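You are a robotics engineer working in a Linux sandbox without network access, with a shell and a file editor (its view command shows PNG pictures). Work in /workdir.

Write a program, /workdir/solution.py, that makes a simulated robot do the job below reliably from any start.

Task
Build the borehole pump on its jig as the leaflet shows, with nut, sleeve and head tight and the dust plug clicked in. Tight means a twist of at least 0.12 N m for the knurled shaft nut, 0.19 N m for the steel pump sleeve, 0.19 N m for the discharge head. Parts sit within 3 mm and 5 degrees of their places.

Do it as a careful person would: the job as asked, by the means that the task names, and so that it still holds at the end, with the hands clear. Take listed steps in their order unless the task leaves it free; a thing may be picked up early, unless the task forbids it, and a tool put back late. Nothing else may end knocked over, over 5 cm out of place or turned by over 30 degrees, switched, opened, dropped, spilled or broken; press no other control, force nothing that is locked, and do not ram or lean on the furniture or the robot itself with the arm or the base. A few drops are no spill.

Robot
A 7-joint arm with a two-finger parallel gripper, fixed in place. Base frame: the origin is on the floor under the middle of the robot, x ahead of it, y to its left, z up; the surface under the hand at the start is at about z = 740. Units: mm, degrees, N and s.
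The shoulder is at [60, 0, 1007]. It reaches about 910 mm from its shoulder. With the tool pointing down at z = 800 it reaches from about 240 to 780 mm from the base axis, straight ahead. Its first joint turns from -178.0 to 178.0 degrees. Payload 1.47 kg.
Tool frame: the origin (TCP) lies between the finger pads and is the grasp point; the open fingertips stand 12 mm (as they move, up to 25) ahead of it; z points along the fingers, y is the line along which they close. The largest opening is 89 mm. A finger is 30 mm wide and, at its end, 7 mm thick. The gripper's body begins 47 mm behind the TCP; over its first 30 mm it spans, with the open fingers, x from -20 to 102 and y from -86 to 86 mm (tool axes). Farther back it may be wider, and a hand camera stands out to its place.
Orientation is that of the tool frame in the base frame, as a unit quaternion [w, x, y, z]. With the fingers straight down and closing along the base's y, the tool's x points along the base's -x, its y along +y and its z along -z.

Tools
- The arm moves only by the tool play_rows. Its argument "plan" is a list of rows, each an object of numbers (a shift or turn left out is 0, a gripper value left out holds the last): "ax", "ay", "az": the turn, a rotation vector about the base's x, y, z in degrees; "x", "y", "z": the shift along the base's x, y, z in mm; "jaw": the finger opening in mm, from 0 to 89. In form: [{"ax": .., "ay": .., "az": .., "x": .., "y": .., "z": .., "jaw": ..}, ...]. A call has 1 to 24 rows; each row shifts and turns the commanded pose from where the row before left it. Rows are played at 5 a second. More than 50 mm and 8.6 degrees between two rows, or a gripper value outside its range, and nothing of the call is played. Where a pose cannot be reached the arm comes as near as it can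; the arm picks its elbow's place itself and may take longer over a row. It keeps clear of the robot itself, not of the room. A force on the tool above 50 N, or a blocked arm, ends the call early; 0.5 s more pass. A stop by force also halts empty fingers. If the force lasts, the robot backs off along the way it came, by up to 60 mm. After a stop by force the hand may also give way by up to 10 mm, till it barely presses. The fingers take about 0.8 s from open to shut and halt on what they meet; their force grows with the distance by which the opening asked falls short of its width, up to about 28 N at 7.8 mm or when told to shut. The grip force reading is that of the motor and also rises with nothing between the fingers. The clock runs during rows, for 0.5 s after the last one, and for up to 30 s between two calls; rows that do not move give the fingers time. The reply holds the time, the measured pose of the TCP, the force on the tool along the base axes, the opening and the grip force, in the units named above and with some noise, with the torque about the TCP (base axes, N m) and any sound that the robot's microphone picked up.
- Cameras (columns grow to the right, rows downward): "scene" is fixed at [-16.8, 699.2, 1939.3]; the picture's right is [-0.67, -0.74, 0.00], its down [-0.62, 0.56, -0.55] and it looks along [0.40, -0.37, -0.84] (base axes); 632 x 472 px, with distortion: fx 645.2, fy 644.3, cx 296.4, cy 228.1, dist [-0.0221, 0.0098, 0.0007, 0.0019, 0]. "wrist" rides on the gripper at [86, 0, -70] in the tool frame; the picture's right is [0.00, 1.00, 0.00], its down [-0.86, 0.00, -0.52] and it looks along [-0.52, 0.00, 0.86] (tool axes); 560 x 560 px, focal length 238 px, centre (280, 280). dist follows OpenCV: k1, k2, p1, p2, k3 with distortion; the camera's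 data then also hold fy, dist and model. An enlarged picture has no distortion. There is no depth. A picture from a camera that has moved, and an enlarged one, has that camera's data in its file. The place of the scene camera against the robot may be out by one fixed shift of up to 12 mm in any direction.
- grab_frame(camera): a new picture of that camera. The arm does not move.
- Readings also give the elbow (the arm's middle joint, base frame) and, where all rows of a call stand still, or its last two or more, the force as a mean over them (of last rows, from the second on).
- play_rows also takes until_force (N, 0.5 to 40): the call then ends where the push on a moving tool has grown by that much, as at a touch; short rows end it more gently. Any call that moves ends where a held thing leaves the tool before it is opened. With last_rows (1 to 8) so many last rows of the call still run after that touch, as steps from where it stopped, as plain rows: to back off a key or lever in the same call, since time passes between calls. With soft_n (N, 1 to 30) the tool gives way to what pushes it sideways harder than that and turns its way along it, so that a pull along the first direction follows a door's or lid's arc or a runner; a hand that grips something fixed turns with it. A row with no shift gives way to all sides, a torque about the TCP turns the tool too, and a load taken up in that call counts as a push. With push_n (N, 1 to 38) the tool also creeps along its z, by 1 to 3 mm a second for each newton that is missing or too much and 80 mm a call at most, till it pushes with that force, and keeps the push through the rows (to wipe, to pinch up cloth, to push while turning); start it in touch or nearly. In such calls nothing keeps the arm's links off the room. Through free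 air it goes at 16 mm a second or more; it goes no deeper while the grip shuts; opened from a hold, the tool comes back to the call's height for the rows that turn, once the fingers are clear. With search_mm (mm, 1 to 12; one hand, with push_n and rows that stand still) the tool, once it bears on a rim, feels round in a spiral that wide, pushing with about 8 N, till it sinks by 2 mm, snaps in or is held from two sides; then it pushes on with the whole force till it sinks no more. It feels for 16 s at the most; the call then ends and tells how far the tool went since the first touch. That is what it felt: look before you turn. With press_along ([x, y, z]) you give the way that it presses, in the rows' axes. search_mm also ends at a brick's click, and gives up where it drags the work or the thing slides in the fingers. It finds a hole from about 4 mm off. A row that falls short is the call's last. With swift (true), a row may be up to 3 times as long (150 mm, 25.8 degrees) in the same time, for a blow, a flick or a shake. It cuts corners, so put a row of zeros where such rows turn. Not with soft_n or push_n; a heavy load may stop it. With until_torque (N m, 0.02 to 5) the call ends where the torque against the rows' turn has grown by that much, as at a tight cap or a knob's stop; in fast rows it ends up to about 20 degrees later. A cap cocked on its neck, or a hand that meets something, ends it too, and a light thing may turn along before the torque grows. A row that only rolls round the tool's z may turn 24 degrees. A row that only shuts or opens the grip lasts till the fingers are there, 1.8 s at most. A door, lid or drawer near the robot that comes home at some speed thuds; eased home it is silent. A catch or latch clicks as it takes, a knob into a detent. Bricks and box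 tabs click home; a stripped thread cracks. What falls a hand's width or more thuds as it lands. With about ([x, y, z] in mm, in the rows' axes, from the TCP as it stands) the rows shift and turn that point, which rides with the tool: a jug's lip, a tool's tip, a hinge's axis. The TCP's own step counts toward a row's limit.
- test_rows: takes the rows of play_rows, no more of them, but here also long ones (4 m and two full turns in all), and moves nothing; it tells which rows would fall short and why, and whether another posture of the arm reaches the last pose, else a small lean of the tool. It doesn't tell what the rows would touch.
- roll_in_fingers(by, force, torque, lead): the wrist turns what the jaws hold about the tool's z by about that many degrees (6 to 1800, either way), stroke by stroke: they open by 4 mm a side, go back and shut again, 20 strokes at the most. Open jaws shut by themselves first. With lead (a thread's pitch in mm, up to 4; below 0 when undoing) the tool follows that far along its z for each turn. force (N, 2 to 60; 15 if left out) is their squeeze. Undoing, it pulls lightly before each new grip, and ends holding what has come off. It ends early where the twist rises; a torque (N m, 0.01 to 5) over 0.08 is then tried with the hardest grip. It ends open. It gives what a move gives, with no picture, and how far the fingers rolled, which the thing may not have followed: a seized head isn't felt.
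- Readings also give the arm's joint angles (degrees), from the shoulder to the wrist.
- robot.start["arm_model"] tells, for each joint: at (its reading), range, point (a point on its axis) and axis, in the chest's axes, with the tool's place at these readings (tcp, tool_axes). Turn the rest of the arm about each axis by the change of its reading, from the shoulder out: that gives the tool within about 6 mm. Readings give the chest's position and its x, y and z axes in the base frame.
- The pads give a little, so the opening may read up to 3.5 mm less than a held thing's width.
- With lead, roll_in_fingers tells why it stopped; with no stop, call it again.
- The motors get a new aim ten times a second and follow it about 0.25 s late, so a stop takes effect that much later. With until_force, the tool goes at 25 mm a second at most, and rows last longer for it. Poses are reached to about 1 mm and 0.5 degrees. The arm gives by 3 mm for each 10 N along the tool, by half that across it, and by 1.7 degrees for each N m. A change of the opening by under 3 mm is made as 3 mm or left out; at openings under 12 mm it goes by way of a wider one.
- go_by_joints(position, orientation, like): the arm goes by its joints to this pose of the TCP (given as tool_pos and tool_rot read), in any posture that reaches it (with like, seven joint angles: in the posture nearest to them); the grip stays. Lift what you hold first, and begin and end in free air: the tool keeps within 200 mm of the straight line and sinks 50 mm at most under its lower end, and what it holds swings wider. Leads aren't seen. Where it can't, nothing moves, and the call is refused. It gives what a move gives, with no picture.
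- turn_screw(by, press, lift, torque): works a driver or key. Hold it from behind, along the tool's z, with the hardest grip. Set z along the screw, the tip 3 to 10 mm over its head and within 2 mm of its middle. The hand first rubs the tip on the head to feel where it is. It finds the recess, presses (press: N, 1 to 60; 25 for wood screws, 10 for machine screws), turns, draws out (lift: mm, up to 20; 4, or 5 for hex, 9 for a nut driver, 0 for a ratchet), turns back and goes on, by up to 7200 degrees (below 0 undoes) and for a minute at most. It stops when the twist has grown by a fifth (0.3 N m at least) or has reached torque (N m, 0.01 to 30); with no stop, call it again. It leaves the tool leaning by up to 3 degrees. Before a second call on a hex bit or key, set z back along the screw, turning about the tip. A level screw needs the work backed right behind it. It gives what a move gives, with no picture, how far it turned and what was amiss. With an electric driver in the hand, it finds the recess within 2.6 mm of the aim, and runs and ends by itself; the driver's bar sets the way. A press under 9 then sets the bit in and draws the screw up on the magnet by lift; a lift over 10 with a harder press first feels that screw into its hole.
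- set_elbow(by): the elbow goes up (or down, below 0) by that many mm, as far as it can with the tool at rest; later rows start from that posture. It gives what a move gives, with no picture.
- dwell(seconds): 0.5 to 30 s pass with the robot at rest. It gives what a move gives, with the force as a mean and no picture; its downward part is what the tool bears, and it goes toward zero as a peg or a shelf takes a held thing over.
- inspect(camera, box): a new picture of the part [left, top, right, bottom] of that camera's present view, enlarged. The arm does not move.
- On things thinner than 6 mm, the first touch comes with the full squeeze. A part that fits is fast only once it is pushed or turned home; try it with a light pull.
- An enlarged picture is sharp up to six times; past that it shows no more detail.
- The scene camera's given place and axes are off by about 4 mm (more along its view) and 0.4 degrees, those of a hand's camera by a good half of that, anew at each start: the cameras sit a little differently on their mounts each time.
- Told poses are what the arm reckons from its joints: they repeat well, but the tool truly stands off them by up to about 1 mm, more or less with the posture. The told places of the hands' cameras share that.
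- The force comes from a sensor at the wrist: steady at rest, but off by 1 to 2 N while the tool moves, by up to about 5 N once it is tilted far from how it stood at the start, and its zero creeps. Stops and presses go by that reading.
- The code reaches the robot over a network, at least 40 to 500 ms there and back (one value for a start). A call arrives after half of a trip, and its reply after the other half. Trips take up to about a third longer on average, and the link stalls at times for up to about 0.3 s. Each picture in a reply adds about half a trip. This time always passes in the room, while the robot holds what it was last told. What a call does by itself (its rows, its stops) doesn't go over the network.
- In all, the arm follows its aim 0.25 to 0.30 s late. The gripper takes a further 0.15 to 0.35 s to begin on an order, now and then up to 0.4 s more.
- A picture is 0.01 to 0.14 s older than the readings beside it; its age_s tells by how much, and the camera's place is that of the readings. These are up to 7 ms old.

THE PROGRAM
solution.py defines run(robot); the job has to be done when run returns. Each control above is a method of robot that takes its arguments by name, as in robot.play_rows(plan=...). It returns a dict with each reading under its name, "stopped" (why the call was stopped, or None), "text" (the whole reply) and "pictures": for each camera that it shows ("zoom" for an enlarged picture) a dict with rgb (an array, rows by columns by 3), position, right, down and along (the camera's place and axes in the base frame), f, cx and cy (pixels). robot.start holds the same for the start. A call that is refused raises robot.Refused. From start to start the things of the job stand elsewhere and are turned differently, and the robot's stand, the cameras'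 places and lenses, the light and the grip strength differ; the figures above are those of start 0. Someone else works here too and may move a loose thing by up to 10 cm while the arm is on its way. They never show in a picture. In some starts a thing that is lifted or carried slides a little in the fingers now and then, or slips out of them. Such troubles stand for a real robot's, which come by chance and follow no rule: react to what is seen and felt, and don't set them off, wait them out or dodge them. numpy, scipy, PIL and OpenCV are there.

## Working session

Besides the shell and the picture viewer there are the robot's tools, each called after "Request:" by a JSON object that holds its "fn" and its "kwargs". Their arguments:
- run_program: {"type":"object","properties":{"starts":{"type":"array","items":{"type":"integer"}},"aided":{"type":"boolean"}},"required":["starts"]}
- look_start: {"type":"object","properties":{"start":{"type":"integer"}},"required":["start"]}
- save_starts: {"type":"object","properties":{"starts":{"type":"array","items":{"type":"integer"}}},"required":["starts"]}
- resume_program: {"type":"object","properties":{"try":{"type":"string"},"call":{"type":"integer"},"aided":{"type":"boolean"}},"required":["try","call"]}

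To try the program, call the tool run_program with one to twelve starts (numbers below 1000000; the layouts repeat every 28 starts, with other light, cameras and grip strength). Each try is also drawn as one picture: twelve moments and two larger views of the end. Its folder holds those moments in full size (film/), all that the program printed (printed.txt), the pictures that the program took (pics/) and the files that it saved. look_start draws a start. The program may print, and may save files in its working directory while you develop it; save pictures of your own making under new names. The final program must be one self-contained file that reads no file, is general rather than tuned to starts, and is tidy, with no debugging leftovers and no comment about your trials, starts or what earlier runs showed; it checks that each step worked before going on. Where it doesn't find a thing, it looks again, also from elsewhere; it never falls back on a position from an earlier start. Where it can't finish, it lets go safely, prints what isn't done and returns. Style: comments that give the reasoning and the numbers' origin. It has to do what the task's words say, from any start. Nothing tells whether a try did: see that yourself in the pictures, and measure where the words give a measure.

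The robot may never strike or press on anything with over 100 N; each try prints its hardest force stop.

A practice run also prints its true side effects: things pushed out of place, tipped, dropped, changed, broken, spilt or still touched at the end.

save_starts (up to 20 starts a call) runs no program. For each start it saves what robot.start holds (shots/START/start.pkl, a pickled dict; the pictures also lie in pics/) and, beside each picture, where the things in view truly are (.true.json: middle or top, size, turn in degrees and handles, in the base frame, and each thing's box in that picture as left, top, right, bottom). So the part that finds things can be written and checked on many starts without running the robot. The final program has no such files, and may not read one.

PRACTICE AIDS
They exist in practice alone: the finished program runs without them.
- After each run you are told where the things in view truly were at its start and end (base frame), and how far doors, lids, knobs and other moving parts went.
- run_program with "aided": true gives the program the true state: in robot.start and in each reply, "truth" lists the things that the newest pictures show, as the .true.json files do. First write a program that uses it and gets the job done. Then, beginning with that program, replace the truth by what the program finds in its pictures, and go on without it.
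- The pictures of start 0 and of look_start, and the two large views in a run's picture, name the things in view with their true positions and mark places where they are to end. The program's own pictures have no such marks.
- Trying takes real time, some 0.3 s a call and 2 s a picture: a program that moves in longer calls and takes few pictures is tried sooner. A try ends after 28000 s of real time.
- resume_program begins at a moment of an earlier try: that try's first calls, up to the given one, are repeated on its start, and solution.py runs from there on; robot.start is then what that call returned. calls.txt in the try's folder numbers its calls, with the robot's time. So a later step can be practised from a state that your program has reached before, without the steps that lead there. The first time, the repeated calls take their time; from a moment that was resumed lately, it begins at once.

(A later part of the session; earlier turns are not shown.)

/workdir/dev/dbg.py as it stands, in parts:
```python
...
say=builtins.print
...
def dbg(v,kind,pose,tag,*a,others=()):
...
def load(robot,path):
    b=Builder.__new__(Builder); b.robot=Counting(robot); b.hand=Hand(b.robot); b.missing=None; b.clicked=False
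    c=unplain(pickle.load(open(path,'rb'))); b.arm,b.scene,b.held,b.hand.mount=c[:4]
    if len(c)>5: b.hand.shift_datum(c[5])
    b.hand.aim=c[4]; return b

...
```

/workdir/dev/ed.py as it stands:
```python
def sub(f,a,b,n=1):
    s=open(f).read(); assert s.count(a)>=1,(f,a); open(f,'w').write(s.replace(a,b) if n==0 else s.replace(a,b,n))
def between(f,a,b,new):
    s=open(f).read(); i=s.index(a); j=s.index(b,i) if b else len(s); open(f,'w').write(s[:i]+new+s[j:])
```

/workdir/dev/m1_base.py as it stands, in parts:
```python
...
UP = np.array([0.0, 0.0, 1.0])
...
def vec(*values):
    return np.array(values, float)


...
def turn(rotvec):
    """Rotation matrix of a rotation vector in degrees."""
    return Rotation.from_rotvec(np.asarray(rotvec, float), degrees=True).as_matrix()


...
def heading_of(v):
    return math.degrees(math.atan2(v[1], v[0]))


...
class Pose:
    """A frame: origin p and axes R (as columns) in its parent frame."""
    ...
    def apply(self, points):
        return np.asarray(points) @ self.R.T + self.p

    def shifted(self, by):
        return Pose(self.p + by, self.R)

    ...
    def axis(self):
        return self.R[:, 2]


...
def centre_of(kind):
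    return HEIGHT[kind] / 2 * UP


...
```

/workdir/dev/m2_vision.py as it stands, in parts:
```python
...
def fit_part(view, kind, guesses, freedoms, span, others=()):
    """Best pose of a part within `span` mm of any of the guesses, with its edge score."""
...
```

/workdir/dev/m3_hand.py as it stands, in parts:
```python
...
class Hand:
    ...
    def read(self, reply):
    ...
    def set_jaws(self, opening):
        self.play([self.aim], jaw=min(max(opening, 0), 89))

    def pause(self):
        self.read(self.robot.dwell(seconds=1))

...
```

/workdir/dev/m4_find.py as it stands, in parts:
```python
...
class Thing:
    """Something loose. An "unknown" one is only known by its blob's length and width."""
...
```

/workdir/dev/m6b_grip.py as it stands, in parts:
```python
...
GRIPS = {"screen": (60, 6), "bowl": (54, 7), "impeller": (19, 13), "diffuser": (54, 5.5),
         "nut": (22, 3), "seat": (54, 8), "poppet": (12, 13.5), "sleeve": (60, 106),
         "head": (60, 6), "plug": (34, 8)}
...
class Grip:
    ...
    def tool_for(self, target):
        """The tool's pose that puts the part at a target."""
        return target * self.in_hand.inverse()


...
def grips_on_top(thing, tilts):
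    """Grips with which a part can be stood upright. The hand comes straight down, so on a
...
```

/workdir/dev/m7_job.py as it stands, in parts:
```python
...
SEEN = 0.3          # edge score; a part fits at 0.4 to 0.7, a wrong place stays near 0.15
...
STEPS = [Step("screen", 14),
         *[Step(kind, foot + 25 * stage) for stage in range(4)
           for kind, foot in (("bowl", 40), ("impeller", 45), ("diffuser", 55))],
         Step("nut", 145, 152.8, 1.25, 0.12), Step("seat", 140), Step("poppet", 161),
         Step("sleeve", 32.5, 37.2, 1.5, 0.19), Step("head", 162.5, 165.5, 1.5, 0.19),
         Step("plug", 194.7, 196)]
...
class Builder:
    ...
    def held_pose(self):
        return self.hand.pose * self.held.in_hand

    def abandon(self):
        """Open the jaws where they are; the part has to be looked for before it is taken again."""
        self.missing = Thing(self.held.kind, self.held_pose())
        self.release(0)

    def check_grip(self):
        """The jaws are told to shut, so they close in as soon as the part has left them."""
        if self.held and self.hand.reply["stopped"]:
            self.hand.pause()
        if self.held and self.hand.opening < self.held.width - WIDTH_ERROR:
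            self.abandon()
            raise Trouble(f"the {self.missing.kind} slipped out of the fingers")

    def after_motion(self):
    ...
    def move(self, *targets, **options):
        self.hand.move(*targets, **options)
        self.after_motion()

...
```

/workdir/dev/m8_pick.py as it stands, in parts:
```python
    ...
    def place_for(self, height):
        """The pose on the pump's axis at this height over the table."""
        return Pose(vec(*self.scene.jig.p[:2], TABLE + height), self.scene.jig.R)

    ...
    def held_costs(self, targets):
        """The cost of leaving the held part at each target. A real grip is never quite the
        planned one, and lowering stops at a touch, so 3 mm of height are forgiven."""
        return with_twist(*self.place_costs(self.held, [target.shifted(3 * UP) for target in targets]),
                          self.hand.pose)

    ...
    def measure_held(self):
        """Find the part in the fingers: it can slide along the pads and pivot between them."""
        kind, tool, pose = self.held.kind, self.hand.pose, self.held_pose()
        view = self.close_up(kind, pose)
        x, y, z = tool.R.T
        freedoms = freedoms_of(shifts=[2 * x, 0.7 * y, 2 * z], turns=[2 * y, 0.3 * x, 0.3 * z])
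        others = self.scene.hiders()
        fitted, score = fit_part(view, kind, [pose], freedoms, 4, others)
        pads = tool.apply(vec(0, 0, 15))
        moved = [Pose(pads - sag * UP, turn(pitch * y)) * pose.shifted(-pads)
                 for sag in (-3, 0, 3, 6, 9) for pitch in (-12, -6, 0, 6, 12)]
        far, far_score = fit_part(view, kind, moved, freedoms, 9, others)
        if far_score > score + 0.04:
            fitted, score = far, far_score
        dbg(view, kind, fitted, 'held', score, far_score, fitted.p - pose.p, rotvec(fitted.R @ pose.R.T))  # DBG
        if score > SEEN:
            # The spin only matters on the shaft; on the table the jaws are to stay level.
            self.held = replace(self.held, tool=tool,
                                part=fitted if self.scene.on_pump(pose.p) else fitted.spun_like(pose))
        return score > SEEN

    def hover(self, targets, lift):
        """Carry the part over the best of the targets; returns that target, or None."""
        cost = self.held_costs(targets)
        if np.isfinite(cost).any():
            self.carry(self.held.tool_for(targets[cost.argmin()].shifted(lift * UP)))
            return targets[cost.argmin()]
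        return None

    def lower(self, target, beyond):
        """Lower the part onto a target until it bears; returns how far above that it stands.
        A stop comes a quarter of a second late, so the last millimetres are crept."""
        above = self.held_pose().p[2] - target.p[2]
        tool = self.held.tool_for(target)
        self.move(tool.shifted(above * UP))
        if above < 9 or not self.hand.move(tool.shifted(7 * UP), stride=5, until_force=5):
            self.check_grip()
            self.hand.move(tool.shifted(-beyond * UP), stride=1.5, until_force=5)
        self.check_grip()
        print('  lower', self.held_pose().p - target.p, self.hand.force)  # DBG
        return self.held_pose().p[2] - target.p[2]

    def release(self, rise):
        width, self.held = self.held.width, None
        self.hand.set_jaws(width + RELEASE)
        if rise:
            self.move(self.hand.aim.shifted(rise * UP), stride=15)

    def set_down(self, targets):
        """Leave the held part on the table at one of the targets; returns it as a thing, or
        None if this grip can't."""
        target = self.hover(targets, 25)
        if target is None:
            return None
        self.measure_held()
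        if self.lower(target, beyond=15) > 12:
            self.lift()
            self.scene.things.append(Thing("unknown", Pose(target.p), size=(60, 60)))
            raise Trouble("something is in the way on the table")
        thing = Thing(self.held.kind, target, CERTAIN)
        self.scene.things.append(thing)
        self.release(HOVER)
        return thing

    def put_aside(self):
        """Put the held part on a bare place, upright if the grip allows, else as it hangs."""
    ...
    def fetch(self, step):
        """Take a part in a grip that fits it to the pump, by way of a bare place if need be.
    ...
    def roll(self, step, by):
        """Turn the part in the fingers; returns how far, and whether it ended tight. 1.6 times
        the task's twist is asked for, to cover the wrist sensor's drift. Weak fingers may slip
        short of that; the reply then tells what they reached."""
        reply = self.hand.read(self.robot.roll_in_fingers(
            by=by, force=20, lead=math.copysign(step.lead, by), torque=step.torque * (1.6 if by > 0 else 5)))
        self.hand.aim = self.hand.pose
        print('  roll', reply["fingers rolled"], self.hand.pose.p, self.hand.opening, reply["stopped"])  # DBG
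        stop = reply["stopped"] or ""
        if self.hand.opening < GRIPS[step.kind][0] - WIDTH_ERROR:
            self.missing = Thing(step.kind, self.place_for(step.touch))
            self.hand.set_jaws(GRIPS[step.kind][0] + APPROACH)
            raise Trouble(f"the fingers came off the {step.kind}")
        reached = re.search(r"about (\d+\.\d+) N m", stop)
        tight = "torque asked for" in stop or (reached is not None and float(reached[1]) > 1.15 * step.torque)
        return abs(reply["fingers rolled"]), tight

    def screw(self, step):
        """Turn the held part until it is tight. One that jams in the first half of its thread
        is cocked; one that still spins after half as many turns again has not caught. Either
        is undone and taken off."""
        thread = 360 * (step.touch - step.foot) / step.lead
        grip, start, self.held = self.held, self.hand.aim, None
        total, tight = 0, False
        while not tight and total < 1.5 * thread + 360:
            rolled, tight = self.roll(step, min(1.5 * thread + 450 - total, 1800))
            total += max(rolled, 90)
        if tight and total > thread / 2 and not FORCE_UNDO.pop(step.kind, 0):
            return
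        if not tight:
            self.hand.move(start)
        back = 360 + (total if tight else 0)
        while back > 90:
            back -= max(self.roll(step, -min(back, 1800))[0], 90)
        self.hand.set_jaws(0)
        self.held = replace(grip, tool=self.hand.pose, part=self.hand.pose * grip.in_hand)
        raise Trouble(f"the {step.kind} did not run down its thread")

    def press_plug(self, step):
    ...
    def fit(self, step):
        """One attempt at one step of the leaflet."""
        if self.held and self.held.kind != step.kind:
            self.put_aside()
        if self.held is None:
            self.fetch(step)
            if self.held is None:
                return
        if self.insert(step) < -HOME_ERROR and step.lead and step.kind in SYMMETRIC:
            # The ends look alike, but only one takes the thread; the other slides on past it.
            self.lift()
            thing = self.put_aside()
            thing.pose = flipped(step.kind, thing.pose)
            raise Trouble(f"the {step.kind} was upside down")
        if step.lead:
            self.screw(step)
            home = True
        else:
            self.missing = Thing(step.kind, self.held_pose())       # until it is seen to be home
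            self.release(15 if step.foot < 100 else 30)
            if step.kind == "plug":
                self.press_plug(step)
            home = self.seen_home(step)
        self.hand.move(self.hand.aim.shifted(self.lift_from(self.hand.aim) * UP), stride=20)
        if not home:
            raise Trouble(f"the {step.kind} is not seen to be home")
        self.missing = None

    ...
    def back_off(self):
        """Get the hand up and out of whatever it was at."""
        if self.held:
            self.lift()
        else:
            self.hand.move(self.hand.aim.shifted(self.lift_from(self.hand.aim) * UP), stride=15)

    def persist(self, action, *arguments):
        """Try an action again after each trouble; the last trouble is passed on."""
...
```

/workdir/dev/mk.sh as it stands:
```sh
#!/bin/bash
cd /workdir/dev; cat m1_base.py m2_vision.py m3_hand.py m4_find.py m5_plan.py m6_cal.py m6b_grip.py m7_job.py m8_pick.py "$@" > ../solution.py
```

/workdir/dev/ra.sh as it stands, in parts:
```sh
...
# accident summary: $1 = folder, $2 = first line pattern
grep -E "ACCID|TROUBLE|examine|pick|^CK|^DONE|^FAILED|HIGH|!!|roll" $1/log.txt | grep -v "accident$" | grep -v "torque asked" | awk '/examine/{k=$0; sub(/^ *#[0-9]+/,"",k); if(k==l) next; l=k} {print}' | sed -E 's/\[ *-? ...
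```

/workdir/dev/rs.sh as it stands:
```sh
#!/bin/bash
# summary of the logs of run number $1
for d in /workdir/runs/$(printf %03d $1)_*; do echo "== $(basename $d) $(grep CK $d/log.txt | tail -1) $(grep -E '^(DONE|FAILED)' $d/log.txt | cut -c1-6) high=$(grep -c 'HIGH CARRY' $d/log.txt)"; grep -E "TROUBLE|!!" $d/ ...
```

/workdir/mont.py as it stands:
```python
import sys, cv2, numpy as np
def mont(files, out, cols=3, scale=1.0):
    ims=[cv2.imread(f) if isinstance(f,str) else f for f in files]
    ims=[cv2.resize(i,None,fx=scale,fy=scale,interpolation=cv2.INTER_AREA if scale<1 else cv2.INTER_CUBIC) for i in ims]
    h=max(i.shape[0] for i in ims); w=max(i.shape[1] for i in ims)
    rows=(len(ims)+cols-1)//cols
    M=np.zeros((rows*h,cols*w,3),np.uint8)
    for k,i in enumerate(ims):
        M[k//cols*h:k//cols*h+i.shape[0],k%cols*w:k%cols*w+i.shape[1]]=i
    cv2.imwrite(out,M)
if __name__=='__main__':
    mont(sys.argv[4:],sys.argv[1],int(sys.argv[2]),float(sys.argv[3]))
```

```bash
cd /workdir; f=runs/042_start59/log.txt; c() { cut -c1-120 | sed -E 's/ +/ /g; s/np.float64//g'; }; grep -B3 -A5 "TROUBLE 295" $f | c; echo; grep -B7 -A5 "thud" $f | c; echo; grep -B6 -A12 "TROUBLE 562" $f | grep -v patches | c;  n=$(grep -B1 "TROUBLE 295" $f | grep -o "#[0-9]*" | tr -d '#'); python3 mont.py /tmp/m.png 3 0.7 runs/042_start59/d$(printf %03d $n).jpg runs/042_start59/d$(printf %03d $((n+1))).jpg runs/042_start59/d$(printf %03d $((n+2))).jpg
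```

```text
CK 9 call 286 t 434.7
 pick diffuser [593.59 398.67 740. ] 0 (0,) [-27. 0. 0.]
 #41 diffuser sight 0.46 [ 0.07 -0.38 0. ]
TROUBLE 295 the move ended early: stopped in row 12: the force on the tool changed by as much as was asked; the commande
 patches []
 pick diffuser [673.23 381.8 740. ] 0 (20,) [ -2. 0. -20.]
 #42 diffuser sight 0.5 [-0.04 -0.32 0. ]
 #43 diffuser sight 0.41 [-0.15 0.23 0. ]
 carry 19 [ 4. -0. -4. -0. 0. 0. -0.]

CK 16 call 455 t 842.2
 pick sleeve [ 707.27 -310.07 770. ] 90 (0, 60) [126. 0. 30.]
 #69 sleeve sight 0.56 [-0.2 0.48 0. ]
 #70 sleeve sight 0.58 [-0.15 0.26 0. ]
 carry 19 [-21. 5. 28. 2. -18. -10. 9.]
 #71 sleeve held 0.15 0.19 [-3.11 3.71 0.62] [ 0.19 -0.07 0. ]
 lower [0.59 0.03 9.17] [ 1.5 -0.9 -4.3]
 !! 870.8 thud None [ 608.1 -116. 820.98] 67.7
 patches []
 pick sleeve [ 609.41 -114.36 770. ] 90 (0, 60) [84. 0. 30.]
 #72 sleeve sight 0.56 [0.47 0.75 0. ]
 #73 sleeve sight 0.56 [0.11 0.2 0. ]
 carry 19 [-20. 3. 25. 1. -13. -10. 6.]

 #81 sleeve held 0.45 0.45 [ 3.3 -0.81 16.09] [ 4.75 18.06 0.14]
 lower [0.07 0.06 0.39] [ 0.9 -0.1 -3.7]
 pick sleeve [456.79 271.33 770. ] 90 (20, 60) [123. 20. 30.]
 #82 sleeve sight 0.55 [-1.63 1.54 0. ]
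 #83 sleeve sight 0.58 [-1.11 -4.02 -0.57]
 !! 1014.9 None stopped in row 4: the held thing left the tool; the commanded pose is now the measured one [383.9 291.
TROUBLE 562 the sleeve slipped out of the fingers
 #84 sleeve examine [381.54 271.97 755. ] [(0.52, 90), (0.52, 90), (0.18, 4), (0.17, 29), (0.14, 10), (0.14, 14)] [317
 #85 sleeve examine [381.54 271.97 755. ] [(0.52, 90), (0.52, 90), (0.18, 4), (0.17, 29), (0.14, 10), (0.14, 14)] [317
 #86 sleeve examine [381.54 271.97 755. ] [(0.52, 90), (0.52, 90), (0.18, 4), (0.17, 29), (0.14, 10), (0.14, 14)] [317
 pick sleeve [447.72 256.9 770. ] 90 (20, 60) [126. 20. 30.]
 #87 sleeve sight 0.54 [-1.15 0.35 0. ]
 #88 sleeve sight 0.54 [ 0.22 0.52 -0.67]
 carry 19 [-1. -0. 1. -0. -1. 0. 0.]
 #89 sleeve held 0.64 0.64 [-0.47 0.36 -1.4 ] [-0.02 -0.17 0.08]
 lower [ 0.77 -0.26 0.23] [ 2.5 -2.4 -5.3]
 pick sleeve [369.43 268.98 740. ] 0 (0,) [-1. 0. 0.]
 #90 sleeve sight 0.51 [2.02 0.7 0. ]
```

View /tmp/m.png

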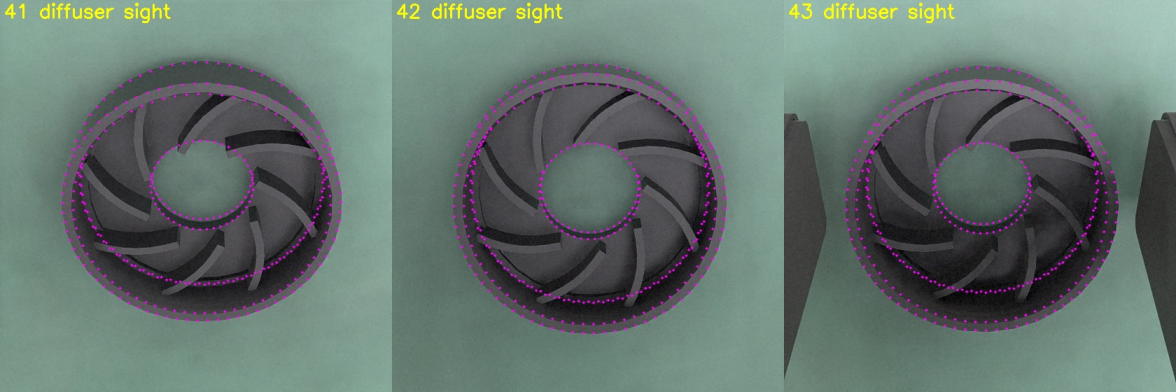

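```bash
cd /workdir; python3 mont.py /tmp/m.png 3 0.7 runs/042_start59/d0{71,81,89}.jpg; sed -n '/^def fit_part/,$p' dev/m2_vision.py; grep -h " held " runs/038_*/log.txt runs/042_start59/log.txt | awk '$4<0.45{print $2,$4,$5}' | tr '\n' ';'
```

```text
def fit_part(view, kind, guesses, freedoms, span, others=()):
    """Best pose of a part within `span` mm of any of the guesses, with its edge score."""
    sight = unit(guesses[0].p - view.camera.p)
    # The search runs level, unless the view is too flat for that.
    directions = np.eye(3)[:2] if abs(sight[2]) > 0.3 else np.linalg.svd(sight[None])[2][1:]
    results = [polish([view], kind, pose, freedoms, others)
               for pose in slid(view, kind, guesses, directions, span, others, 3)]
    return max(results, key=lambda result: result[1], default=(guesses[0], 0.0))


def fit_freely(views, kind, groups, span, others):
    """Best pose of a part in views from several sides, with its edge score. The first view is
    from above and places each guess; the others give its height. From above, leans are hard
    to tell apart, so the best two guesses of every group are followed up."""
    coarse = [view.coarse() for view in views]
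    freedoms = freedoms_of(shifts=np.eye(3) * 3, turns=np.eye(3) * 6)
    results = []
    for guesses in groups:
        for pose in slid(coarse[0], kind, guesses, np.eye(3)[:2], span, others, 2):
            sight = unit(pose.apply(centre_of(kind)) - views[0].camera.p)
            pose = slide_to_edges(edges_in(coarse, kind, pose, others) or edges_in(views[:1], kind, pose, ()),
                                  pose, sight[None], 10)[0]
            for pictures in (coarse, coarse, views):
                pose, score = polish(pictures, kind, pose, freedoms, others)
            results.append((pose, score))
    return sorted(results, key=lambda result: -result[1])
poppet 0.43 0.43;impeller 0.44 0.44;sleeve 0.15 0.19;sleeve 0.41 0.41;
```

View /tmp/m.png

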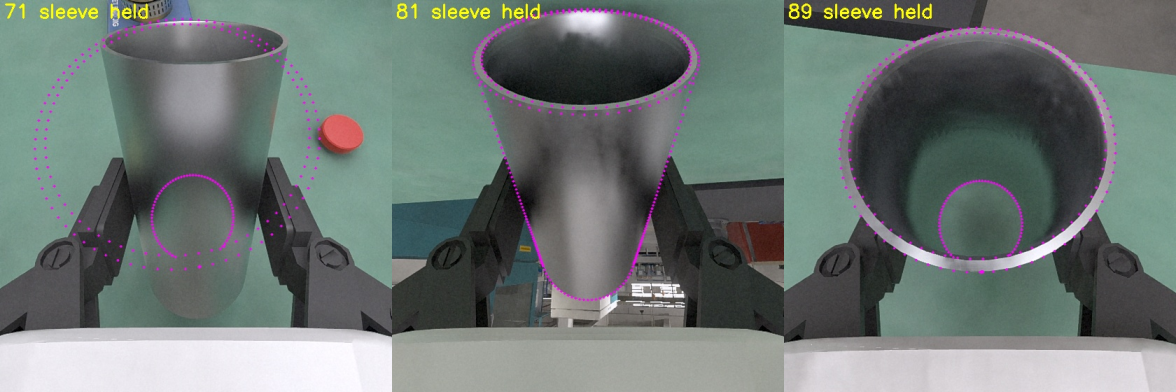

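```bash
cd /workdir/dev; python3 - <<'EOF'
from ed import *
f='m8_pick.py'
between(f,'        pads = tool.apply(vec(0, 0, 15))',"        dbg(view, kind, fitted, 'held'",'''        pads = tool.apply(vec(0, 0, 15))
        # Small slides are always looked for; a wide pivot only if nothing fits well.
        for sags, most, enough in (((-3, 0, 3, 6, 9), 12, 1), ((0, 6), 90, SEEN + 0.1)):
            if score < enough:
                moved = [Pose(pads - sag * UP, turn(pitch * y)) * pose.shifted(-pads)
                         for sag in sags for pitch in range(-most, most + 1, 6)]
                far, far_score = fit_part(view, kind, moved, freedoms, 9, others)
                if far_score > score + 0.04:
                    fitted, score = far, far_score
''')
sub(f,'''        above = self.held_pose().p[2] - target.p[2]
        tool = self.held.tool_for(target)
        self.move(tool.shifted(above * UP))
''','''        def height():
            centre = centre_of(self.held.kind)
            return self.held_pose().apply(centre)[2] - target.apply(centre)[2]

        above, tool = max(height(), 4), self.held.tool_for(target)
        self.move(tool.shifted(above * UP))
''')
sub(f,'        return self.held_pose().p[2] - target.p[2]\n','        return height()\n')
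sub(f,'''        target = self.hover(targets, 25)
        if target is None:
            return None
        self.measure_held()
''','''        for _ in range(2):
            target = self.hover(targets, 25)
            if target is None:
                return None
            self.measure_held()
            if np.isfinite(self.held_costs([target])[0]):
                break
        else:
            return None
''')
sub(f,'''        if self.held and self.held.kind != step.kind:
            self.put_aside()
        if self.held is None:
            self.fetch(step)
            if self.held is None:
                return
''','''        if self.held:
            self.put_aside()
        self.fetch(step)
        if self.held is None:
            return
''')
sub(f,'''        grip, start, self.held = self.held, self.hand.aim, None
''','''        # The part may have slid in the fingers, so they take it anew, on the pump's axis.
        grip = max(grips_on_top(Thing(step.kind, self.place_for(step.touch)), (0,)),
                   key=lambda grip: grip.tool.R[:, 1] @ self.hand.aim.R[:, 1])
        self.abandon()
        self.move(grip.tool)
''')
sub(f,'self.hand.move(start)','self.hand.move(grip.tool)')
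sub(f,'''        self.held = replace(grip, tool=self.hand.pose, part=self.hand.pose * grip.in_hand)
''','''        self.held = replace(grip, tool=self.hand.pose, part=self.hand.pose * grip.in_hand)
        self.missing = None
''')
sub(f,'''            self.missing = Thing(step.kind, self.place_for(step.touch))
            self.hand.set_jaws(GRIPS''','''            self.hand.set_jaws(GRIPS''')
sub(f,'''            self.missing = Thing(step.kind, self.held_pose())       # until it is seen to be home
            self.release(15 if step.foot < 100 else 30)
''','''            self.abandon()
            self.move(self.hand.aim.shifted((15 if step.foot < 100 else 30) * UP), stride=15)
''')
sub('m7_job.py','"""Open the jaws where they are; the part has to be looked for before it is taken again."""','"""Open the jaws where they are. The part counts as missing until it is seen again."""')
EOF
./mk.sh dbg.py
```

```text
(no output)
```

Request:
{"fn": "run_program", "kwargs": {"starts": [63,64,65,66,67,68,69]}}

```text
start 63: the program ran to its end; ended at 1558 s after 715 calls; force stops 0; side effects: none; picture: runs/043_start63/film.png
truly, at the start (base frame, mm): suction screen middle [385.0, -76.0, 749.0], turned 38.0 degrees; stage bowl middle [432.0, 191.0, 749.0], turned -16.0 degrees; stage impeller middle [610.0, 364.0, 752.0], turned -118.0 degrees; stage diffuser middle [530.0, 504.0, 747.0], turned 58.0 degrees; stage bowl middle [619.0, 552.0, 749.0], turned 119.0 degrees; stage impeller middle [596.0, 132.0, 752.0], turned 168.0 degrees; stage diffuser middle [699.0, 258.0, 747.0], turned 36.0 degrees; stage bowl middle [429.0, 56.0, 749.0], turned 110.0 degrees; stage impeller middle [396.0, 379.0, 752.0], turned -134.0 degrees; stage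 diffuser middle [518.0, 376.0, 747.0], turned 68.0 degrees; stage bowl middle [681.0, 150.0, 749.0], turned -8.0 degrees; stage impeller middle [682.0, 438.0, 752.0], turned 179.0 degrees; stage diffuser middle [277.0, 196.0, 747.0], turned -39.0 degrees; valve seat middle [391.0, -236.0, 755.0], turned -175.0 degrees; valve poppet middle [633.0, -226.0, 752.0], turned -56.0 degrees; knurled shaft nut middle [682.0, 36.0, 746.0], turned -98.0 degrees
truly, at the end (base frame, mm): suction screen middle [596.0, 50.0, 763.0], turned 101.0 degrees; steel pump sleeve middle [595.0, 50.0, 839.0], turned -96.0 degrees; discharge head middle [595.0, 50.0, 922.0], turned 45.0 degrees; red dust plug middle [595.0, 50.0, 943.0], turned -171.0 degrees
DONE

start 64: the program ran to its end; ended at 1365 s after 607 calls; force stops 0; side effects: none; picture: runs/043_start64/film.png
truly, at the start (base frame, mm): suction screen middle [559.0, -54.0, 749.0], turned -73.0 degrees; stage bowl middle [327.0, 48.0, 749.0], turned -29.0 degrees; stage impeller middle [491.0, 454.0, 752.0], turned -105.0 degrees; stage diffuser middle [660.0, -82.0, 747.0], turned -114.0 degrees; stage bowl middle [665.0, 149.0, 749.0], turned 27.0 degrees; stage impeller middle [669.0, 2.0, 752.0], turned -28.0 degrees; stage diffuser middle [440.0, 272.0, 747.0], turned 175.0 degrees; stage bowl middle [635.0, 330.0, 749.0], turned -156.0 degrees; stage impeller middle [520.0, 72.0, 752.0], turned -20.0 degrees; stage diffuser middle [567.0, 490.0, 747.0], turned -10.0 degrees; stage bowl middle [361.0, 180.0, 749.0], turned -165.0 degrees; stage impeller middle [643.0, 250.0, 752.0], turned 13.0 degrees; stage diffuser middle [677.0, 430.0, 747.0], turned 40.0 degrees; valve seat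 middle [711.0, -294.0, 755.0], turned 16.0 degrees; valve poppet middle [383.0, -263.0, 752.0], turned 160.0 degrees; knurled shaft nut middle [507.0, 182.0, 746.0], turned -78.0 degrees
truly, at the end (base frame, mm): suction screen middle [596.0, 50.0, 763.0], turned -57.0 degrees; steel pump sleeve middle [595.0, 50.0, 839.0], turned -87.0 degrees; discharge head middle [595.0, 50.0, 922.0], turned -101.0 degrees; red dust plug middle [595.0, 50.0, 943.0], turned 50.0 degrees
DONE

start 65: the program ran to its end; ended at 1543 s after 717 calls; force stops 0; side effects: none; picture: runs/043_start65/film.png
truly, at the start (base frame, mm): suction screen middle [331.0, -396.0, 749.0], turned 153.0 degrees; stage bowl middle [369.0, 53.0, 749.0], turned 149.0 degrees; stage impeller middle [522.0, -129.0, 752.0], turned -81.0 degrees; stage diffuser middle [679.0, 29.0, 747.0], turned -85.0 degrees; stage bowl middle [503.0, -273.0, 749.0], turned 89.0 degrees; stage impeller middle [715.0, 378.0, 752.0], turned -68.0 degrees; stage diffuser middle [611.0, 157.0, 747.0], turned -100.0 degrees; stage bowl middle [555.0, 259.0, 749.0], turned -82.0 degrees; stage impeller middle [477.0, -8.0, 752.0], turned 173.0 degrees; stage diffuser middle [468.0, 209.0, 747.0], turned 64.0 degrees; stage bowl middle [434.0, 322.0, 749.0], turned -66.0 degrees; stage impeller middle [591.0, -38.0, 752.0], turned 67.0 degrees; stage diffuser middle [724.0, 215.0, 747.0], turned -5.0 degrees; valve seat middle [529.0, -571.0, 755.0], turned -169.0 degrees; valve poppet middle [463.0, -359.0, 752.0], turned -13.0 degrees; knurled shaft nut middle [660.0, -39.0, 746.0], turned 6.0 degrees
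truly, at the end (base frame, mm): suction screen middle [595.0, -150.0, 763.0], turned -170.0 degrees; valve seat middle [595.0, -150.0, 894.0], turned -139.0 degrees; valve poppet middle [595.0, -150.0, 913.0], turned 9.0 degrees; steel pump sleeve middle [595.0, -150.0, 844.0], turned -103.0 degrees; discharge head middle [437.0, -589.0, 759.0], turned -68.0 degrees; red dust plug middle [659.0, -176.0, 749.0], turned -67.0 degrees; leaflet middle [925.0, 92.0, 873.0], turned -80.0 degrees
FAILED Trouble('the sleeve is stuck on the pump')

start 66: the program ran to its end; ended at 1335 s after 567 calls; force stops 0; side effects: none; picture: runs/043_start66/film.png
truly, at the start (base frame, mm): suction screen middle [654.0, -239.0, 749.0], turned -66.0 degrees; stage bowl middle [348.0, 112.0, 749.0], turned -23.0 degrees; stage impeller middle [585.0, -60.0, 752.0], turned 52.0 degrees; stage diffuser middle [850.0, -283.0, 747.0], turned 63.0 degrees; stage bowl middle [536.0, 71.0, 749.0], turned -71.0 degrees; stage impeller middle [661.0, 354.0, 752.0], turned 110.0 degrees; stage diffuser middle [700.0, 94.0, 747.0], turned 176.0 degrees; stage bowl middle [444.0, 185.0, 749.0], turned -2.0 degrees; stage impeller middle [644.0, 192.0, 752.0], turned -64.0 degrees; stage diffuser middle [369.0, 274.0, 747.0], turned -83.0 degrees; stage bowl middle [515.0, 273.0, 749.0], turned 27.0 degrees; stage impeller middle [748.0, 187.0, 752.0], turned -170.0 degrees; stage diffuser middle [776.0, 283.0, 747.0], turned -89.0 degrees; valve seat middle [583.0, -589.0, 755.0], turned -81.0 degrees; valve poppet middle [467.0, -181.0, 752.0], turned 79.0 degrees; knurled shaft nut middle [439.0, -350.0, 746.0], turned -8.0 degrees
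truly, at the end (base frame, mm): suction screen middle [595.0, -149.0, 763.0], turned -73.0 degrees; steel pump sleeve middle [595.0, -150.0, 839.0], turned -91.0 degrees; discharge head middle [595.0, -150.0, 922.0], turned 94.0 degrees; red dust plug middle [595.0, -150.0, 943.0], turned 19.0 degrees; leaflet middle [932.0, 68.0, 873.0], turned -89.0 degrees
DONE

start 67: the program ran to its end; ended at 1386 s after 627 calls; force stops 0; side effects: none; picture: runs/043_start67/film.png
truly, at the start (base frame, mm): suction screen middle [515.0, -125.0, 749.0], turned 79.0 degrees; stage bowl middle [587.0, 387.0, 749.0], turned 21.0 degrees; stage impeller middle [425.0, -17.0, 752.0], turned -14.0 degrees; stage diffuser middle [477.0, 120.0, 747.0], turned -77.0 degrees; stage bowl middle [364.0, 386.0, 749.0], turned -7.0 degrees; stage impeller middle [595.0, 224.0, 752.0], turned 12.0 degrees; stage diffuser middle [748.0, -6.0, 747.0], turned 34.0 degrees; stage bowl middle [729.0, 207.0, 749.0], turned -132.0 degrees; stage impeller middle [525.0, 561.0, 752.0], turned -15.0 degrees; stage diffuser middle [715.0, 289.0, 747.0], turned -88.0 degrees; stage bowl middle [638.0, 503.0, 749.0], turned -139.0 degrees; stage impeller middle [523.0, 232.0, 752.0], turned -1.0 degrees; stage diffuser middle [610.0, 138.0, 747.0], turned 117.0 degrees; valve seat middle [637.0, -385.0, 755.0], turned -179.0 degrees; valve poppet middle [730.0, 106.0, 752.0], turned 90.0 degrees; knurled shaft nut middle [559.0, -392.0, 746.0], turned 157.0 degrees
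truly, at the end (base frame, mm): suction screen middle [595.0, 51.0, 763.0], turned 94.0 degrees; steel pump sleeve middle [595.0, 50.0, 839.0], turned 118.0 degrees; discharge head middle [595.0, 50.0, 922.0], turned 44.0 degrees; red dust plug middle [595.0, 50.0, 943.0], turned -130.0 degrees
DONE

start 68: the program ran to its end; ended at 1617 s after 808 calls; force stops 0; side effects: none; picture: runs/043_start68/film.png
truly, at the start (base frame, mm): suction screen middle [615.0, -461.0, 749.0], turned -47.0 degrees; stage bowl middle [556.0, 73.0, 749.0], turned 93.0 degrees; stage impeller middle [758.0, -102.0, 752.0], turned -152.0 degrees; stage diffuser middle [515.0, -55.0, 747.0], turned -67.0 degrees; stage bowl middle [595.0, 213.0, 749.0], turned -149.0 degrees; stage impeller middle [711.0, 93.0, 752.0], turned 49.0 degrees; stage diffuser middle [299.0, 117.0, 747.0], turned 66.0 degrees; stage bowl middle [560.0, 302.0, 749.0], turned -180.0 degrees; stage impeller middle [632.0, 122.0, 752.0], turned -136.0 degrees; stage diffuser middle [686.0, 301.0, 747.0], turned -161.0 degrees; stage bowl middle [382.0, 4.0, 749.0], turned 83.0 degrees; stage impeller middle [539.0, 425.0, 752.0], turned 121.0 degrees; stage diffuser middle [724.0, 402.0, 747.0], turned 52.0 degrees; valve seat middle [526.0, -319.0, 755.0], turned 159.0 degrees; valve poppet middle [349.0, -160.0, 752.0], turned -108.0 degrees; knurled shaft nut middle [387.0, -363.0, 746.0], turned -4.0 degrees
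truly, at the end (base frame, mm): suction screen middle [596.0, -50.0, 763.0], turned -37.0 degrees; stage bowl middle [595.0, -50.0, 789.0], turned 54.0 degrees; stage diffuser middle [595.0, -50.0, 802.0], turned -7.0 degrees; stage bowl middle [595.0, -50.0, 839.0], turned -172.0 degrees; stage diffuser middle [596.0, -50.0, 827.0], turned 29.0 degrees; stage bowl middle [595.0, -51.0, 864.0], turned 139.0 degrees; stage diffuser middle [595.0, -50.0, 852.0], turned 163.0 degrees; stage bowl middle [596.0, -50.0, 814.0], turned 62.0 degrees; stage diffuser middle [595.0, -50.0, 877.0], turned 10.0 degrees; valve seat middle [595.0, -50.0, 894.0], turned -166.0 degrees; valve poppet middle [595.0, -50.0, 913.0], turned -79.0 degrees; steel pump sleeve middle [442.0, 146.0, 807.0], turned 4.0 degrees; discharge head middle [511.0, -449.0, 759.0], turned 108.0 degrees; red dust plug middle [783.0, -292.0, 748.0], turned -177.0 degrees; leaflet middle [908.0, 122.0, 873.0], turned -90.0 degrees
FAILED Trouble('the sleeve did not run down its thread')

start 69: the program ran to its end; ended at 1086 s after 531 calls; force stops 0; side effects: none; picture: runs/043_start69/film.png
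truly, at the start (base frame, mm): suction screen middle [602.0, -259.0, 749.0], turned 24.0 degrees; stage bowl middle [437.0, 29.0, 749.0], turned 50.0 degrees; stage impeller middle [441.0, 122.0, 752.0], turned 84.0 degrees; stage diffuser middle [571.0, 296.0, 747.0], turned -109.0 degrees; stage bowl middle [262.0, 186.0, 749.0], turned -141.0 degrees; stage impeller middle [527.0, -171.0, 752.0], turned -150.0 degrees; stage diffuser middle [705.0, -80.0, 747.0], turned 165.0 degrees; stage bowl middle [464.0, 361.0, 749.0], turned -47.0 degrees; stage impeller middle [552.0, 39.0, 752.0], turned -27.0 degrees; stage diffuser middle [685.0, 293.0, 747.0], turned 60.0 degrees; stage bowl middle [649.0, 129.0, 749.0], turned -125.0 degrees; stage impeller middle [501.0, 461.0, 752.0], turned -165.0 degrees; stage diffuser middle [736.0, 385.0, 747.0], turned 26.0 degrees; valve seat middle [351.0, -372.0, 755.0], turned -66.0 degrees; valve poppet middle [737.0, -173.0, 752.0], turned 51.0 degrees; knurled shaft nut middle [682.0, -176.0, 746.0], turned 100.0 degrees
truly, at the end (base frame, mm): suction screen middle [595.0, -49.0, 763.0], turned 50.0 degrees; steel pump sleeve middle [595.0, -50.0, 839.0], turned 75.0 degrees; discharge head middle [595.0, -50.0, 922.0], turned 66.0 degrees; red dust plug middle [595.0, -50.0, 943.0], turned 101.0 degrees
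DONE
```

```bash
cd /workdir; dev/rs.sh 43 100 7
```

```text
== 043_start63 CK 18 call 653 t 1482.5 DONE high=0
  !! 280.7 None stopped in row 4: the held thing left the tool; the commanded pose is now the measur
TROUBLE 196 the impeller slipped out of the fingers
  !! 474.2 None stopped in row 7: the held thing left the tool; the commanded pose is now the measur
TROUBLE 313 the diffuser slipped out of the fingers
TROUBLE 522 the sleeve did not run down its thread
TROUBLE 560 the sleeve was upside down
== 043_start64 CK 18 call 573 t 1310.5 DONE high=0
TROUBLE 484 the sleeve was upside down
== 043_start65 CK 16 call 435 t 953.1 FAILED high=0
  !! 1086.4 None it turns too hard, or the strokes slip, at about 0.67 N m [ 594.9  -149.9   906.54]
TROUBLE 489 the sleeve did not run down its thread
TROUBLE 492 the sleeve is stuck on the pump
TROUBLE 516 the sleeve is stuck on the pump
TROUBLE 539 the sleeve is stuck on the pump
TROUBLE 562 the sleeve is stuck on the pump
TROUBLE 585 the sleeve is stuck on the pump
<run_path>.Trouble: the sleeve is stuck on the pump

Giving up, because the sleeve is stuck on the pump. Not fitted: sleeve, head, plug.
== 043_start66 CK 18 call 532 t 1279.9 DONE high=0
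TROUBLE 461 the move ended early: stopped in row 8: the force on the tool changed by as much as was 
== 043_start67 CK 18 call 592 t 1333.0 DONE high=0
  !! 270.8 thud stopped in row 8: the held thing left the tool; the commanded pose is now the measur
TROUBLE 168 the bowl slipped out of the fingers
TROUBLE 502 the sleeve was upside down
== 043_start68 CK 16 call 434 t 830.0 FAILED high=0
TROUBLE 493 the sleeve was upside down
TROUBLE 557 the sleeve did not run down its thread
TROUBLE 560 the sleeve is stuck on the pump
TROUBLE 583 the sleeve is stuck on the pump
TROUBLE 607 the sleeve is stuck on the pump
TROUBLE 630 the sleeve is stuck on the pump
TROUBLE 654 the sleeve is stuck on the pump
  carry 21 [-15.  -0.  15.  -0.   2.   0.  -2.]
  #129 sleeve held 0.57 0.57 [-0.59  1.7  -2.13] [ 0.1   0.16 -0.  ]
  lower [-0.84  0.39  0.07] [-0.3 -0.4 -3. ]
== 043_start69 CK 18 call 496 t 1038.6 DONE high=0
```

```bash
cd /workdir; c() { cut -c1-${1:-110} | sed -E 's/ +/ /g; s/np.float64//g; s/the twist at the wrist rose to the torque asked for/TQ/; s/it turns too hard, or the strokes slip, at about/SLIP/'; }; for s in 63 65 68; do echo == $s; awk '/CK 16/,/CK 17/' runs/043_start$s/log.txt | grep -E "lower|roll|TROUBLE" | grep -B1 -A1 -E "roll|upside" | grep -v "^--" | c 150 | head -20; done; echo; grep -B3 "TROUBLE 461" runs/043_start66/log.txt | c; echo; grep -h -E "roll" runs/043_start6[4679]/log.txt | awk '{print $2}' | tr '\n' ' '
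```

```text
== 63
 lower [-0.69 -1.31 -1.71] [ 1.6 -0.2 -3.1]
 roll 1070.0 [596.5 48.6 908.62] 75.6 None
 roll 900.0 [595.9 49. 910.32] 75.2 None
 roll 172.0 [596.3 48.6 910.22] 75.2 None
 roll -360.0 [595.9 49.2 905.22] 75.6 None
TROUBLE 522 the sleeve did not run down its thread
 lower [ 0.17 -0.62 0.45] [-0.5 0. -3.2]
TROUBLE 560 the sleeve was upside down
 lower [-0.18 0.35 -0.88] [ 0. 1. -3.7]
 lower [ 0.44 -0.3 0.65] [ 4.4 0.2 -5. ]
 roll 881.0 [596. 49.7 902.42] 74.4 None
 roll 196.0 [595.7 49.6 901.12] 74.4 TQ
== 65
 lower [-0.67 -0.02 0.34] [ 2.2 -1.4 -3. ]
 roll 0.0 [ 593.5 -149.6 904.44] 75.2 TQ
 roll -188.0 [ 594.9 -149.9 906.54] 74.5 SLIP 0.67 N m
 roll -262.0 [ 595.7 -151.7 911.14] 74.8 None
TROUBLE 489 the sleeve did not run down its thread
== 68
 lower [-0.49 0.64 0.14] [-0.3 -0.4 -2.8]
TROUBLE 493 the sleeve was upside down
 lower [ 0.88 -0.27 -0.66] [ 0.6 -0.3 -3.5]
 lower [ 0.62 -0.88 0.56] [ 4.2 -2.3 -3.4]
 roll 23.0 [595. -49.7 905.64] 74.5 TQ
 roll -450.0 [589.1 -55.8 909.24] 74.8 None
TROUBLE 557 the sleeve did not run down its thread
 lower [0.17 0.12 0.47] [ 0.2 -0.4 -3.1]
 roll 1.0 [594.6 -50.2 903.94] 75.6 TQ
 roll -450.0 [595.1 -50.6 905.64] 75.6 None
TROUBLE 759 the sleeve did not run down its thread
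 lower [ 0.34 -0.81 -0.14] [ 2.7 -2.2 -3.2]
 roll 1.0 [594.2 -49.7 904.14] 74.5 TQ
 roll -450.0 [595.1 -50.2 905.94] 74.5 None
TROUBLE 793 the sleeve did not run down its thread

CK 16 call 453 t 998.0
 pick sleeve [ 499.03 -375.09 770. ] 90 (-20, 70) [ 43. -20. 20.]
 #68 sleeve sight 0.5 [0.93 0.73 0. ]
TROUBLE 461 the move ended early: stopped in row 8: the force on the tool changed by as much as was asked; the

1070.0 900.0 455.0 881.0 163.0 717.0 1080.0 900.0 485.0 1060.0 1.0 702.0 1070.0 900.0 900.0 1.0 1060.0 10.0 716.0 1070.0 910.0 500.0 1070.0 1.0 716.0 
```

```bash
cd /workdir; c() { cut -c1-${1:-110} | sed -E 's/ +/ /g; s/np.float64//g'; }; awk '/TROUBLE 557/,/TROUBLE 759/' runs/043_start68/log.txt | grep -vE "patches|carry|sight" | uniq -f 1 | c 140 | tail -22; grep -n "roll_in" runs/043_start68/calls.txt | tail -6 | tr '\n' ';'; ls runs/043_start65/film; n=$(grep -m1 -A6 "TROUBLE 492" runs/043_start65/log.txt | grep -m1 -o "#[0-9]*" | tr -d '#'); python3 mont.py /tmp/m.png 3 0.75 runs/043_start65/d$(printf %03d $n).jpg runs/043_start65/d$(printf %03d $((n+1))).jpg runs/043_start65/d$(printf %03d $((n+2))).jpg
```

```text
 pick sleeve [594.64 -49.44 775.18] 0 (0,) [6. 0. 0.]
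TROUBLE 630 the sleeve is stuck on the pump
 #99 sleeve examine [595.01 -49.55 915.75] [(0.59, 0), (0.58, 0), (0.58, 0), (0.58, 0), (0.58, 0), (0.58, 0)] [594.2 -49.52 775.06]
 pick sleeve [594.2 -49.52 775.06] 0 (0,) [0. 0. 0.]
TROUBLE 654 the sleeve is stuck on the pump
 #104 sleeve examine [595.01 -49.55 915.75] [(0.58, 0), (0.58, 0), (0.58, 0), (0.58, 0), (0.58, 0), (0.58, 0)] [594.46 -49.08 774.8 ]
 pick sleeve [594.46 -49.08 774.8 ] 0 (0,) [4. 0. 0.]
TROUBLE 678 the sleeve is stuck on the pump
 #109 sleeve examine [595.01 -49.55 915.75] [(0.58, 0), (0.58, 0), (0.58, 0), (0.58, 0), (0.58, 0), (0.58, 0)] [594.4 -49.2 775.06]
 pick sleeve [594.4 -49.2 775.06] 0 (0,) [-6. 0. 0.]
TROUBLE 701 the sleeve is stuck on the pump
 #114 sleeve examine [595.01 -49.55 915.75] [(0.59, 0), (0.59, 0), (0.58, 0), (0.58, 0), (0.58, 0), (0.58, 0)] [594.59 -49.7 775.32]
 pick sleeve [594.59 -49.7 775.32] 0 (0,) [ 6. -0. 0.]
TROUBLE 724 the sleeve is stuck on the pump
 #119 sleeve examine [595.01 -49.55 915.75] [(0.58, 0), (0.58, 0), (0.58, 0), (0.58, 0), (0.58, 0), (0.58, 0)] [594.45 -49.38 774.93]
 pick sleeve [594.45 -49.38 774.93] 0 (0,) [5. 0. 0.]
 #124 sleeve held 0.57 0.57 [2.17 0.17 2.44] [-0.12 -0.17 -0. ]
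 lower [0.17 0.12 0.47] [ 0.2 -0.4 -3.1]
 !! 1425.8 None the twist at the wrist rose to the torque asked for [594.6 -50.2 903.94] 75.6
 roll 1.0 [594.6 -50.2 903.94] 75.6 the twist at the wrist rose to the torque asked for
 roll -450.0 [595.1 -50.6 905.64] 75.6 None
TROUBLE 759 the sleeve did not run down its thread
555:555 1038.8 s roll_in_fingers;556:556 1082.0 s roll_in_fingers;757:757 1425.8 s roll_in_fingers;758:758 1476.4 s roll_in_fingers;791:791 1548.9 s roll_in_fingers;792:792 1589.3 s roll_in_fingers;00_0s.png
01_36s.png
02_85s.png
03_135s.png
04_222s.png
05_310s.png
06_486s.png
07_668s.png
08_924s.png
09_1086s.png
10_1348s.png
11_1543s.png
```

View /tmp/m.png

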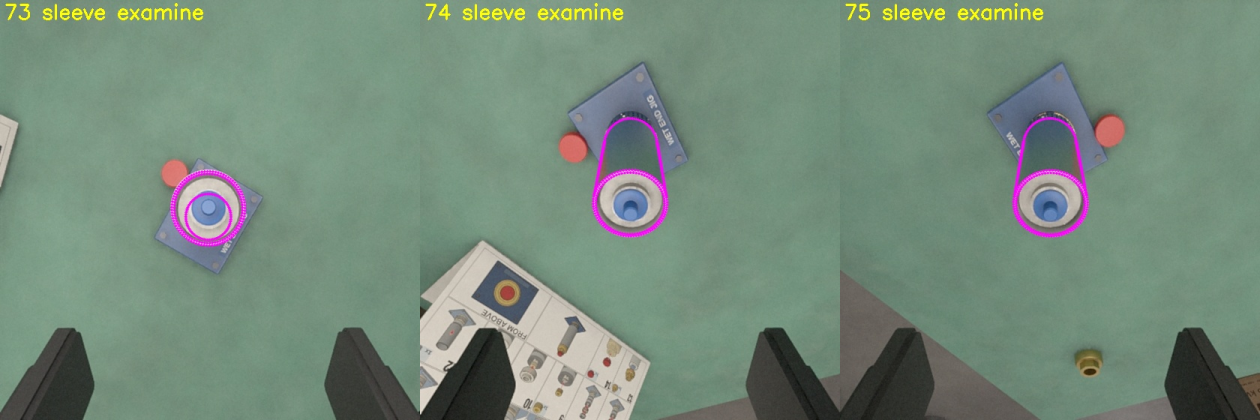

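```bash
cd /workdir/dev; sed -n 480,489p ../runs/043_start65/calls.txt | tr '\n' ';'; cat > pr.py <<'EOF'
def run(robot):
    b=load(robot,'/workdir/runs/043_start65/ck_16.pkl'); h=b.hand; h.aim=h.pose
    step=STEPS[16]
    def show(tag):
        h.pause(); say(tag,(h.pose.p-b.scene.jig.p).round(1),round(heading_of(h.pose.R[:,1])),h.force,h.reply['wrist_torque'],h.opening)
    show('open'); h.set_jaws(0); show('shut')
    def tw(a):
        s=h.move(Pose(h.aim.p,turn(a*UP)@h.aim.R)); show('turn %d'%a)
    for a in (-3,-3,-3,-10,-20,10,10,20,20): tw(a)
    for i in range(3): h.move(h.aim.shifted(2*UP)); show('up')
EOF
./mk.sh dbg.py pr.py
```

```text
480 1032.4 s inspect;481 1033.9 s play_rows;482 1035.9 s play_rows;483 1037.7 s dwell;484 1039.2 s play_rows;485 1040.3 s play_rows;486 1052.9 s roll_in_fingers;487 1086.4 s roll_in_fingers;488 1114.4 s roll_in_fingers;489 1116.5 s play_rows;
```

Request:
{"fn": "resume_program", "kwargs": {"try": "043_start65", "call": 485}}

```text
start 65: the program ran to its end; ended at 1080 s after 27 calls; force stops 0; side effects: bh sleeve is still touched; picture: runs/044_start65/film.png
truly, at the start (base frame, mm): suction screen middle [331.0, -396.0, 749.0], turned 153.0 degrees; stage bowl middle [369.0, 53.0, 749.0], turned 149.0 degrees; stage impeller middle [522.0, -129.0, 752.0], turned -81.0 degrees; stage diffuser middle [679.0, 29.0, 747.0], turned -85.0 degrees; stage bowl middle [503.0, -273.0, 749.0], turned 89.0 degrees; stage impeller middle [715.0, 378.0, 752.0], turned -68.0 degrees; stage diffuser middle [611.0, 157.0, 747.0], turned -100.0 degrees; stage bowl middle [555.0, 259.0, 749.0], turned -82.0 degrees; stage impeller middle [477.0, -8.0, 752.0], turned 173.0 degrees; stage diffuser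 middle [468.0, 209.0, 747.0], turned 64.0 degrees; stage bowl middle [434.0, 322.0, 749.0], turned -66.0 degrees; stage impeller middle [591.0, -38.0, 752.0], turned 67.0 degrees; stage diffuser middle [724.0, 215.0, 747.0], turned -5.0 degrees; valve seat middle [529.0, -571.0, 755.0], turned -169.0 degrees; valve poppet middle [463.0, -359.0, 752.0], turned -13.0 degrees; knurled shaft nut middle [660.0, -39.0, 746.0], turned 6.0 degrees
truly, at the end (base frame, mm): suction screen middle [594.0, -150.0, 763.0], turned -170.0 degrees; valve seat middle [594.0, -150.0, 894.0], turned -139.0 degrees; valve poppet middle [595.0, -150.0, 913.0], turned 9.0 degrees; steel pump sleeve middle [595.0, -150.0, 849.0], turned -66.0 degrees; discharge head middle [437.0, -589.0, 759.0], turned -68.0 degrees; red dust plug middle [659.0, -176.0, 749.0], turned -67.0 degrees; leaflet middle [925.0, 92.0, 873.0], turned -80.0 degrees
open [ -0.6   0.1 165.3] -100 [-0.3  0.3  0. ] [-0.07, -0.03, -0.03] 67.5
shut [ -0.6  -0.1 165.4] -100 [-0.1  0.3 -0.1] [0.05, -0.03, -0.07] 59.5
turn -3 [ -0.6   0.  165.4] -103 [ 0.   0.5 -0.1] [0.0, -0.06, -0.03] 59.5
turn -3 [ -0.6   0.1 165.4] -106 [ 0.   0.3 -0.4] [-0.09, 0.04, -0.1] 59.5
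turn -3 [ -0.6   0.2 165.4] -109 [-0.1  0.2 -0.1] [-0.11, -0.01, -0.07] 59.5
turn -10 [ -0.4   0.4 165.2] -119 [ 0.5  0.3 -0.2] [-0.14, -0.01, 0.1] 60.0
turn -20 [ -1.    1.5 164.9] -139 [ 1.5  2.7 -0.2] [0.13, 0.02, 0.23] 60.0
turn 10 [ -0.1   0.4 165.2] -129 [ 3.3  1.2 -0.3] [0.02, -0.09, -0.12] 60.0
turn 10 [ -0.4   0.  165.3] -119 [ 2.3  1.3 -0.2] [-0.03, -0.16, -0.03] 60.0
turn 20 [ -0.7   0.2 165.5] -99 [ 1.7 -1.3 -0.5] [-0.16, -0.02, -0.04] 60.0
turn 20 [ -0.8  -0.1 165.5] -79 [ 1.8 -1.7  0.2] [-0.11, -0.03, -0.05] 60.0
up [ -0.4  -0.1 166.2] -79 [ 0.5 -0.1 -4. ] [-0.12, -0.03, -0.03] 60.0
up [ -0.6   0.  167.4] -79 [ 1.9 -1.4 -5. ] [-0.11, -0.06, -0.04] 60.0
up [ -0.5  -0.2 170. ] -79 [ 0.7 -1.  -3.8] [-0.18, -0.07, -0.03] 60.0
```

```bash
cd /workdir/dev; cat > pr.py <<'EOF'
def run(robot):
    b=load(robot,'/workdir/runs/043_start65/ck_16.pkl'); h=b.hand; h.aim=h.pose
    step=STEPS[16]
    def show(tag):
        T=[];F=[]
        for _ in range(8): h.read(robot.dwell(seconds=.5)); T.append(h.reply['wrist_torque']); F.append(h.force)
        say(tag,(h.pose.p-b.scene.jig.p).round(1),round(heading_of(h.pose.R[:,1])),np.mean(F,0).round(1),np.mean(T,0).round(2),h.opening)
    h.set_jaws(68); h.move(Pose(h.aim.p,turn(150*UP)@h.aim.R)); h.set_jaws(0); show('shut')
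    def tw(a):
        s=h.move(Pose(h.aim.p+a/360*1.5*UP,turn(a*UP)@h.aim.R),until_torque=0.6); show('%d'%a+'!'*bool(s))
    for a in (-10,-10,-10,-10,-10,-10,-10,-10,-20,10,10,40,40): tw(a)
EOF
./mk.sh dbg.py pr.py
```

```text
(no output)
```

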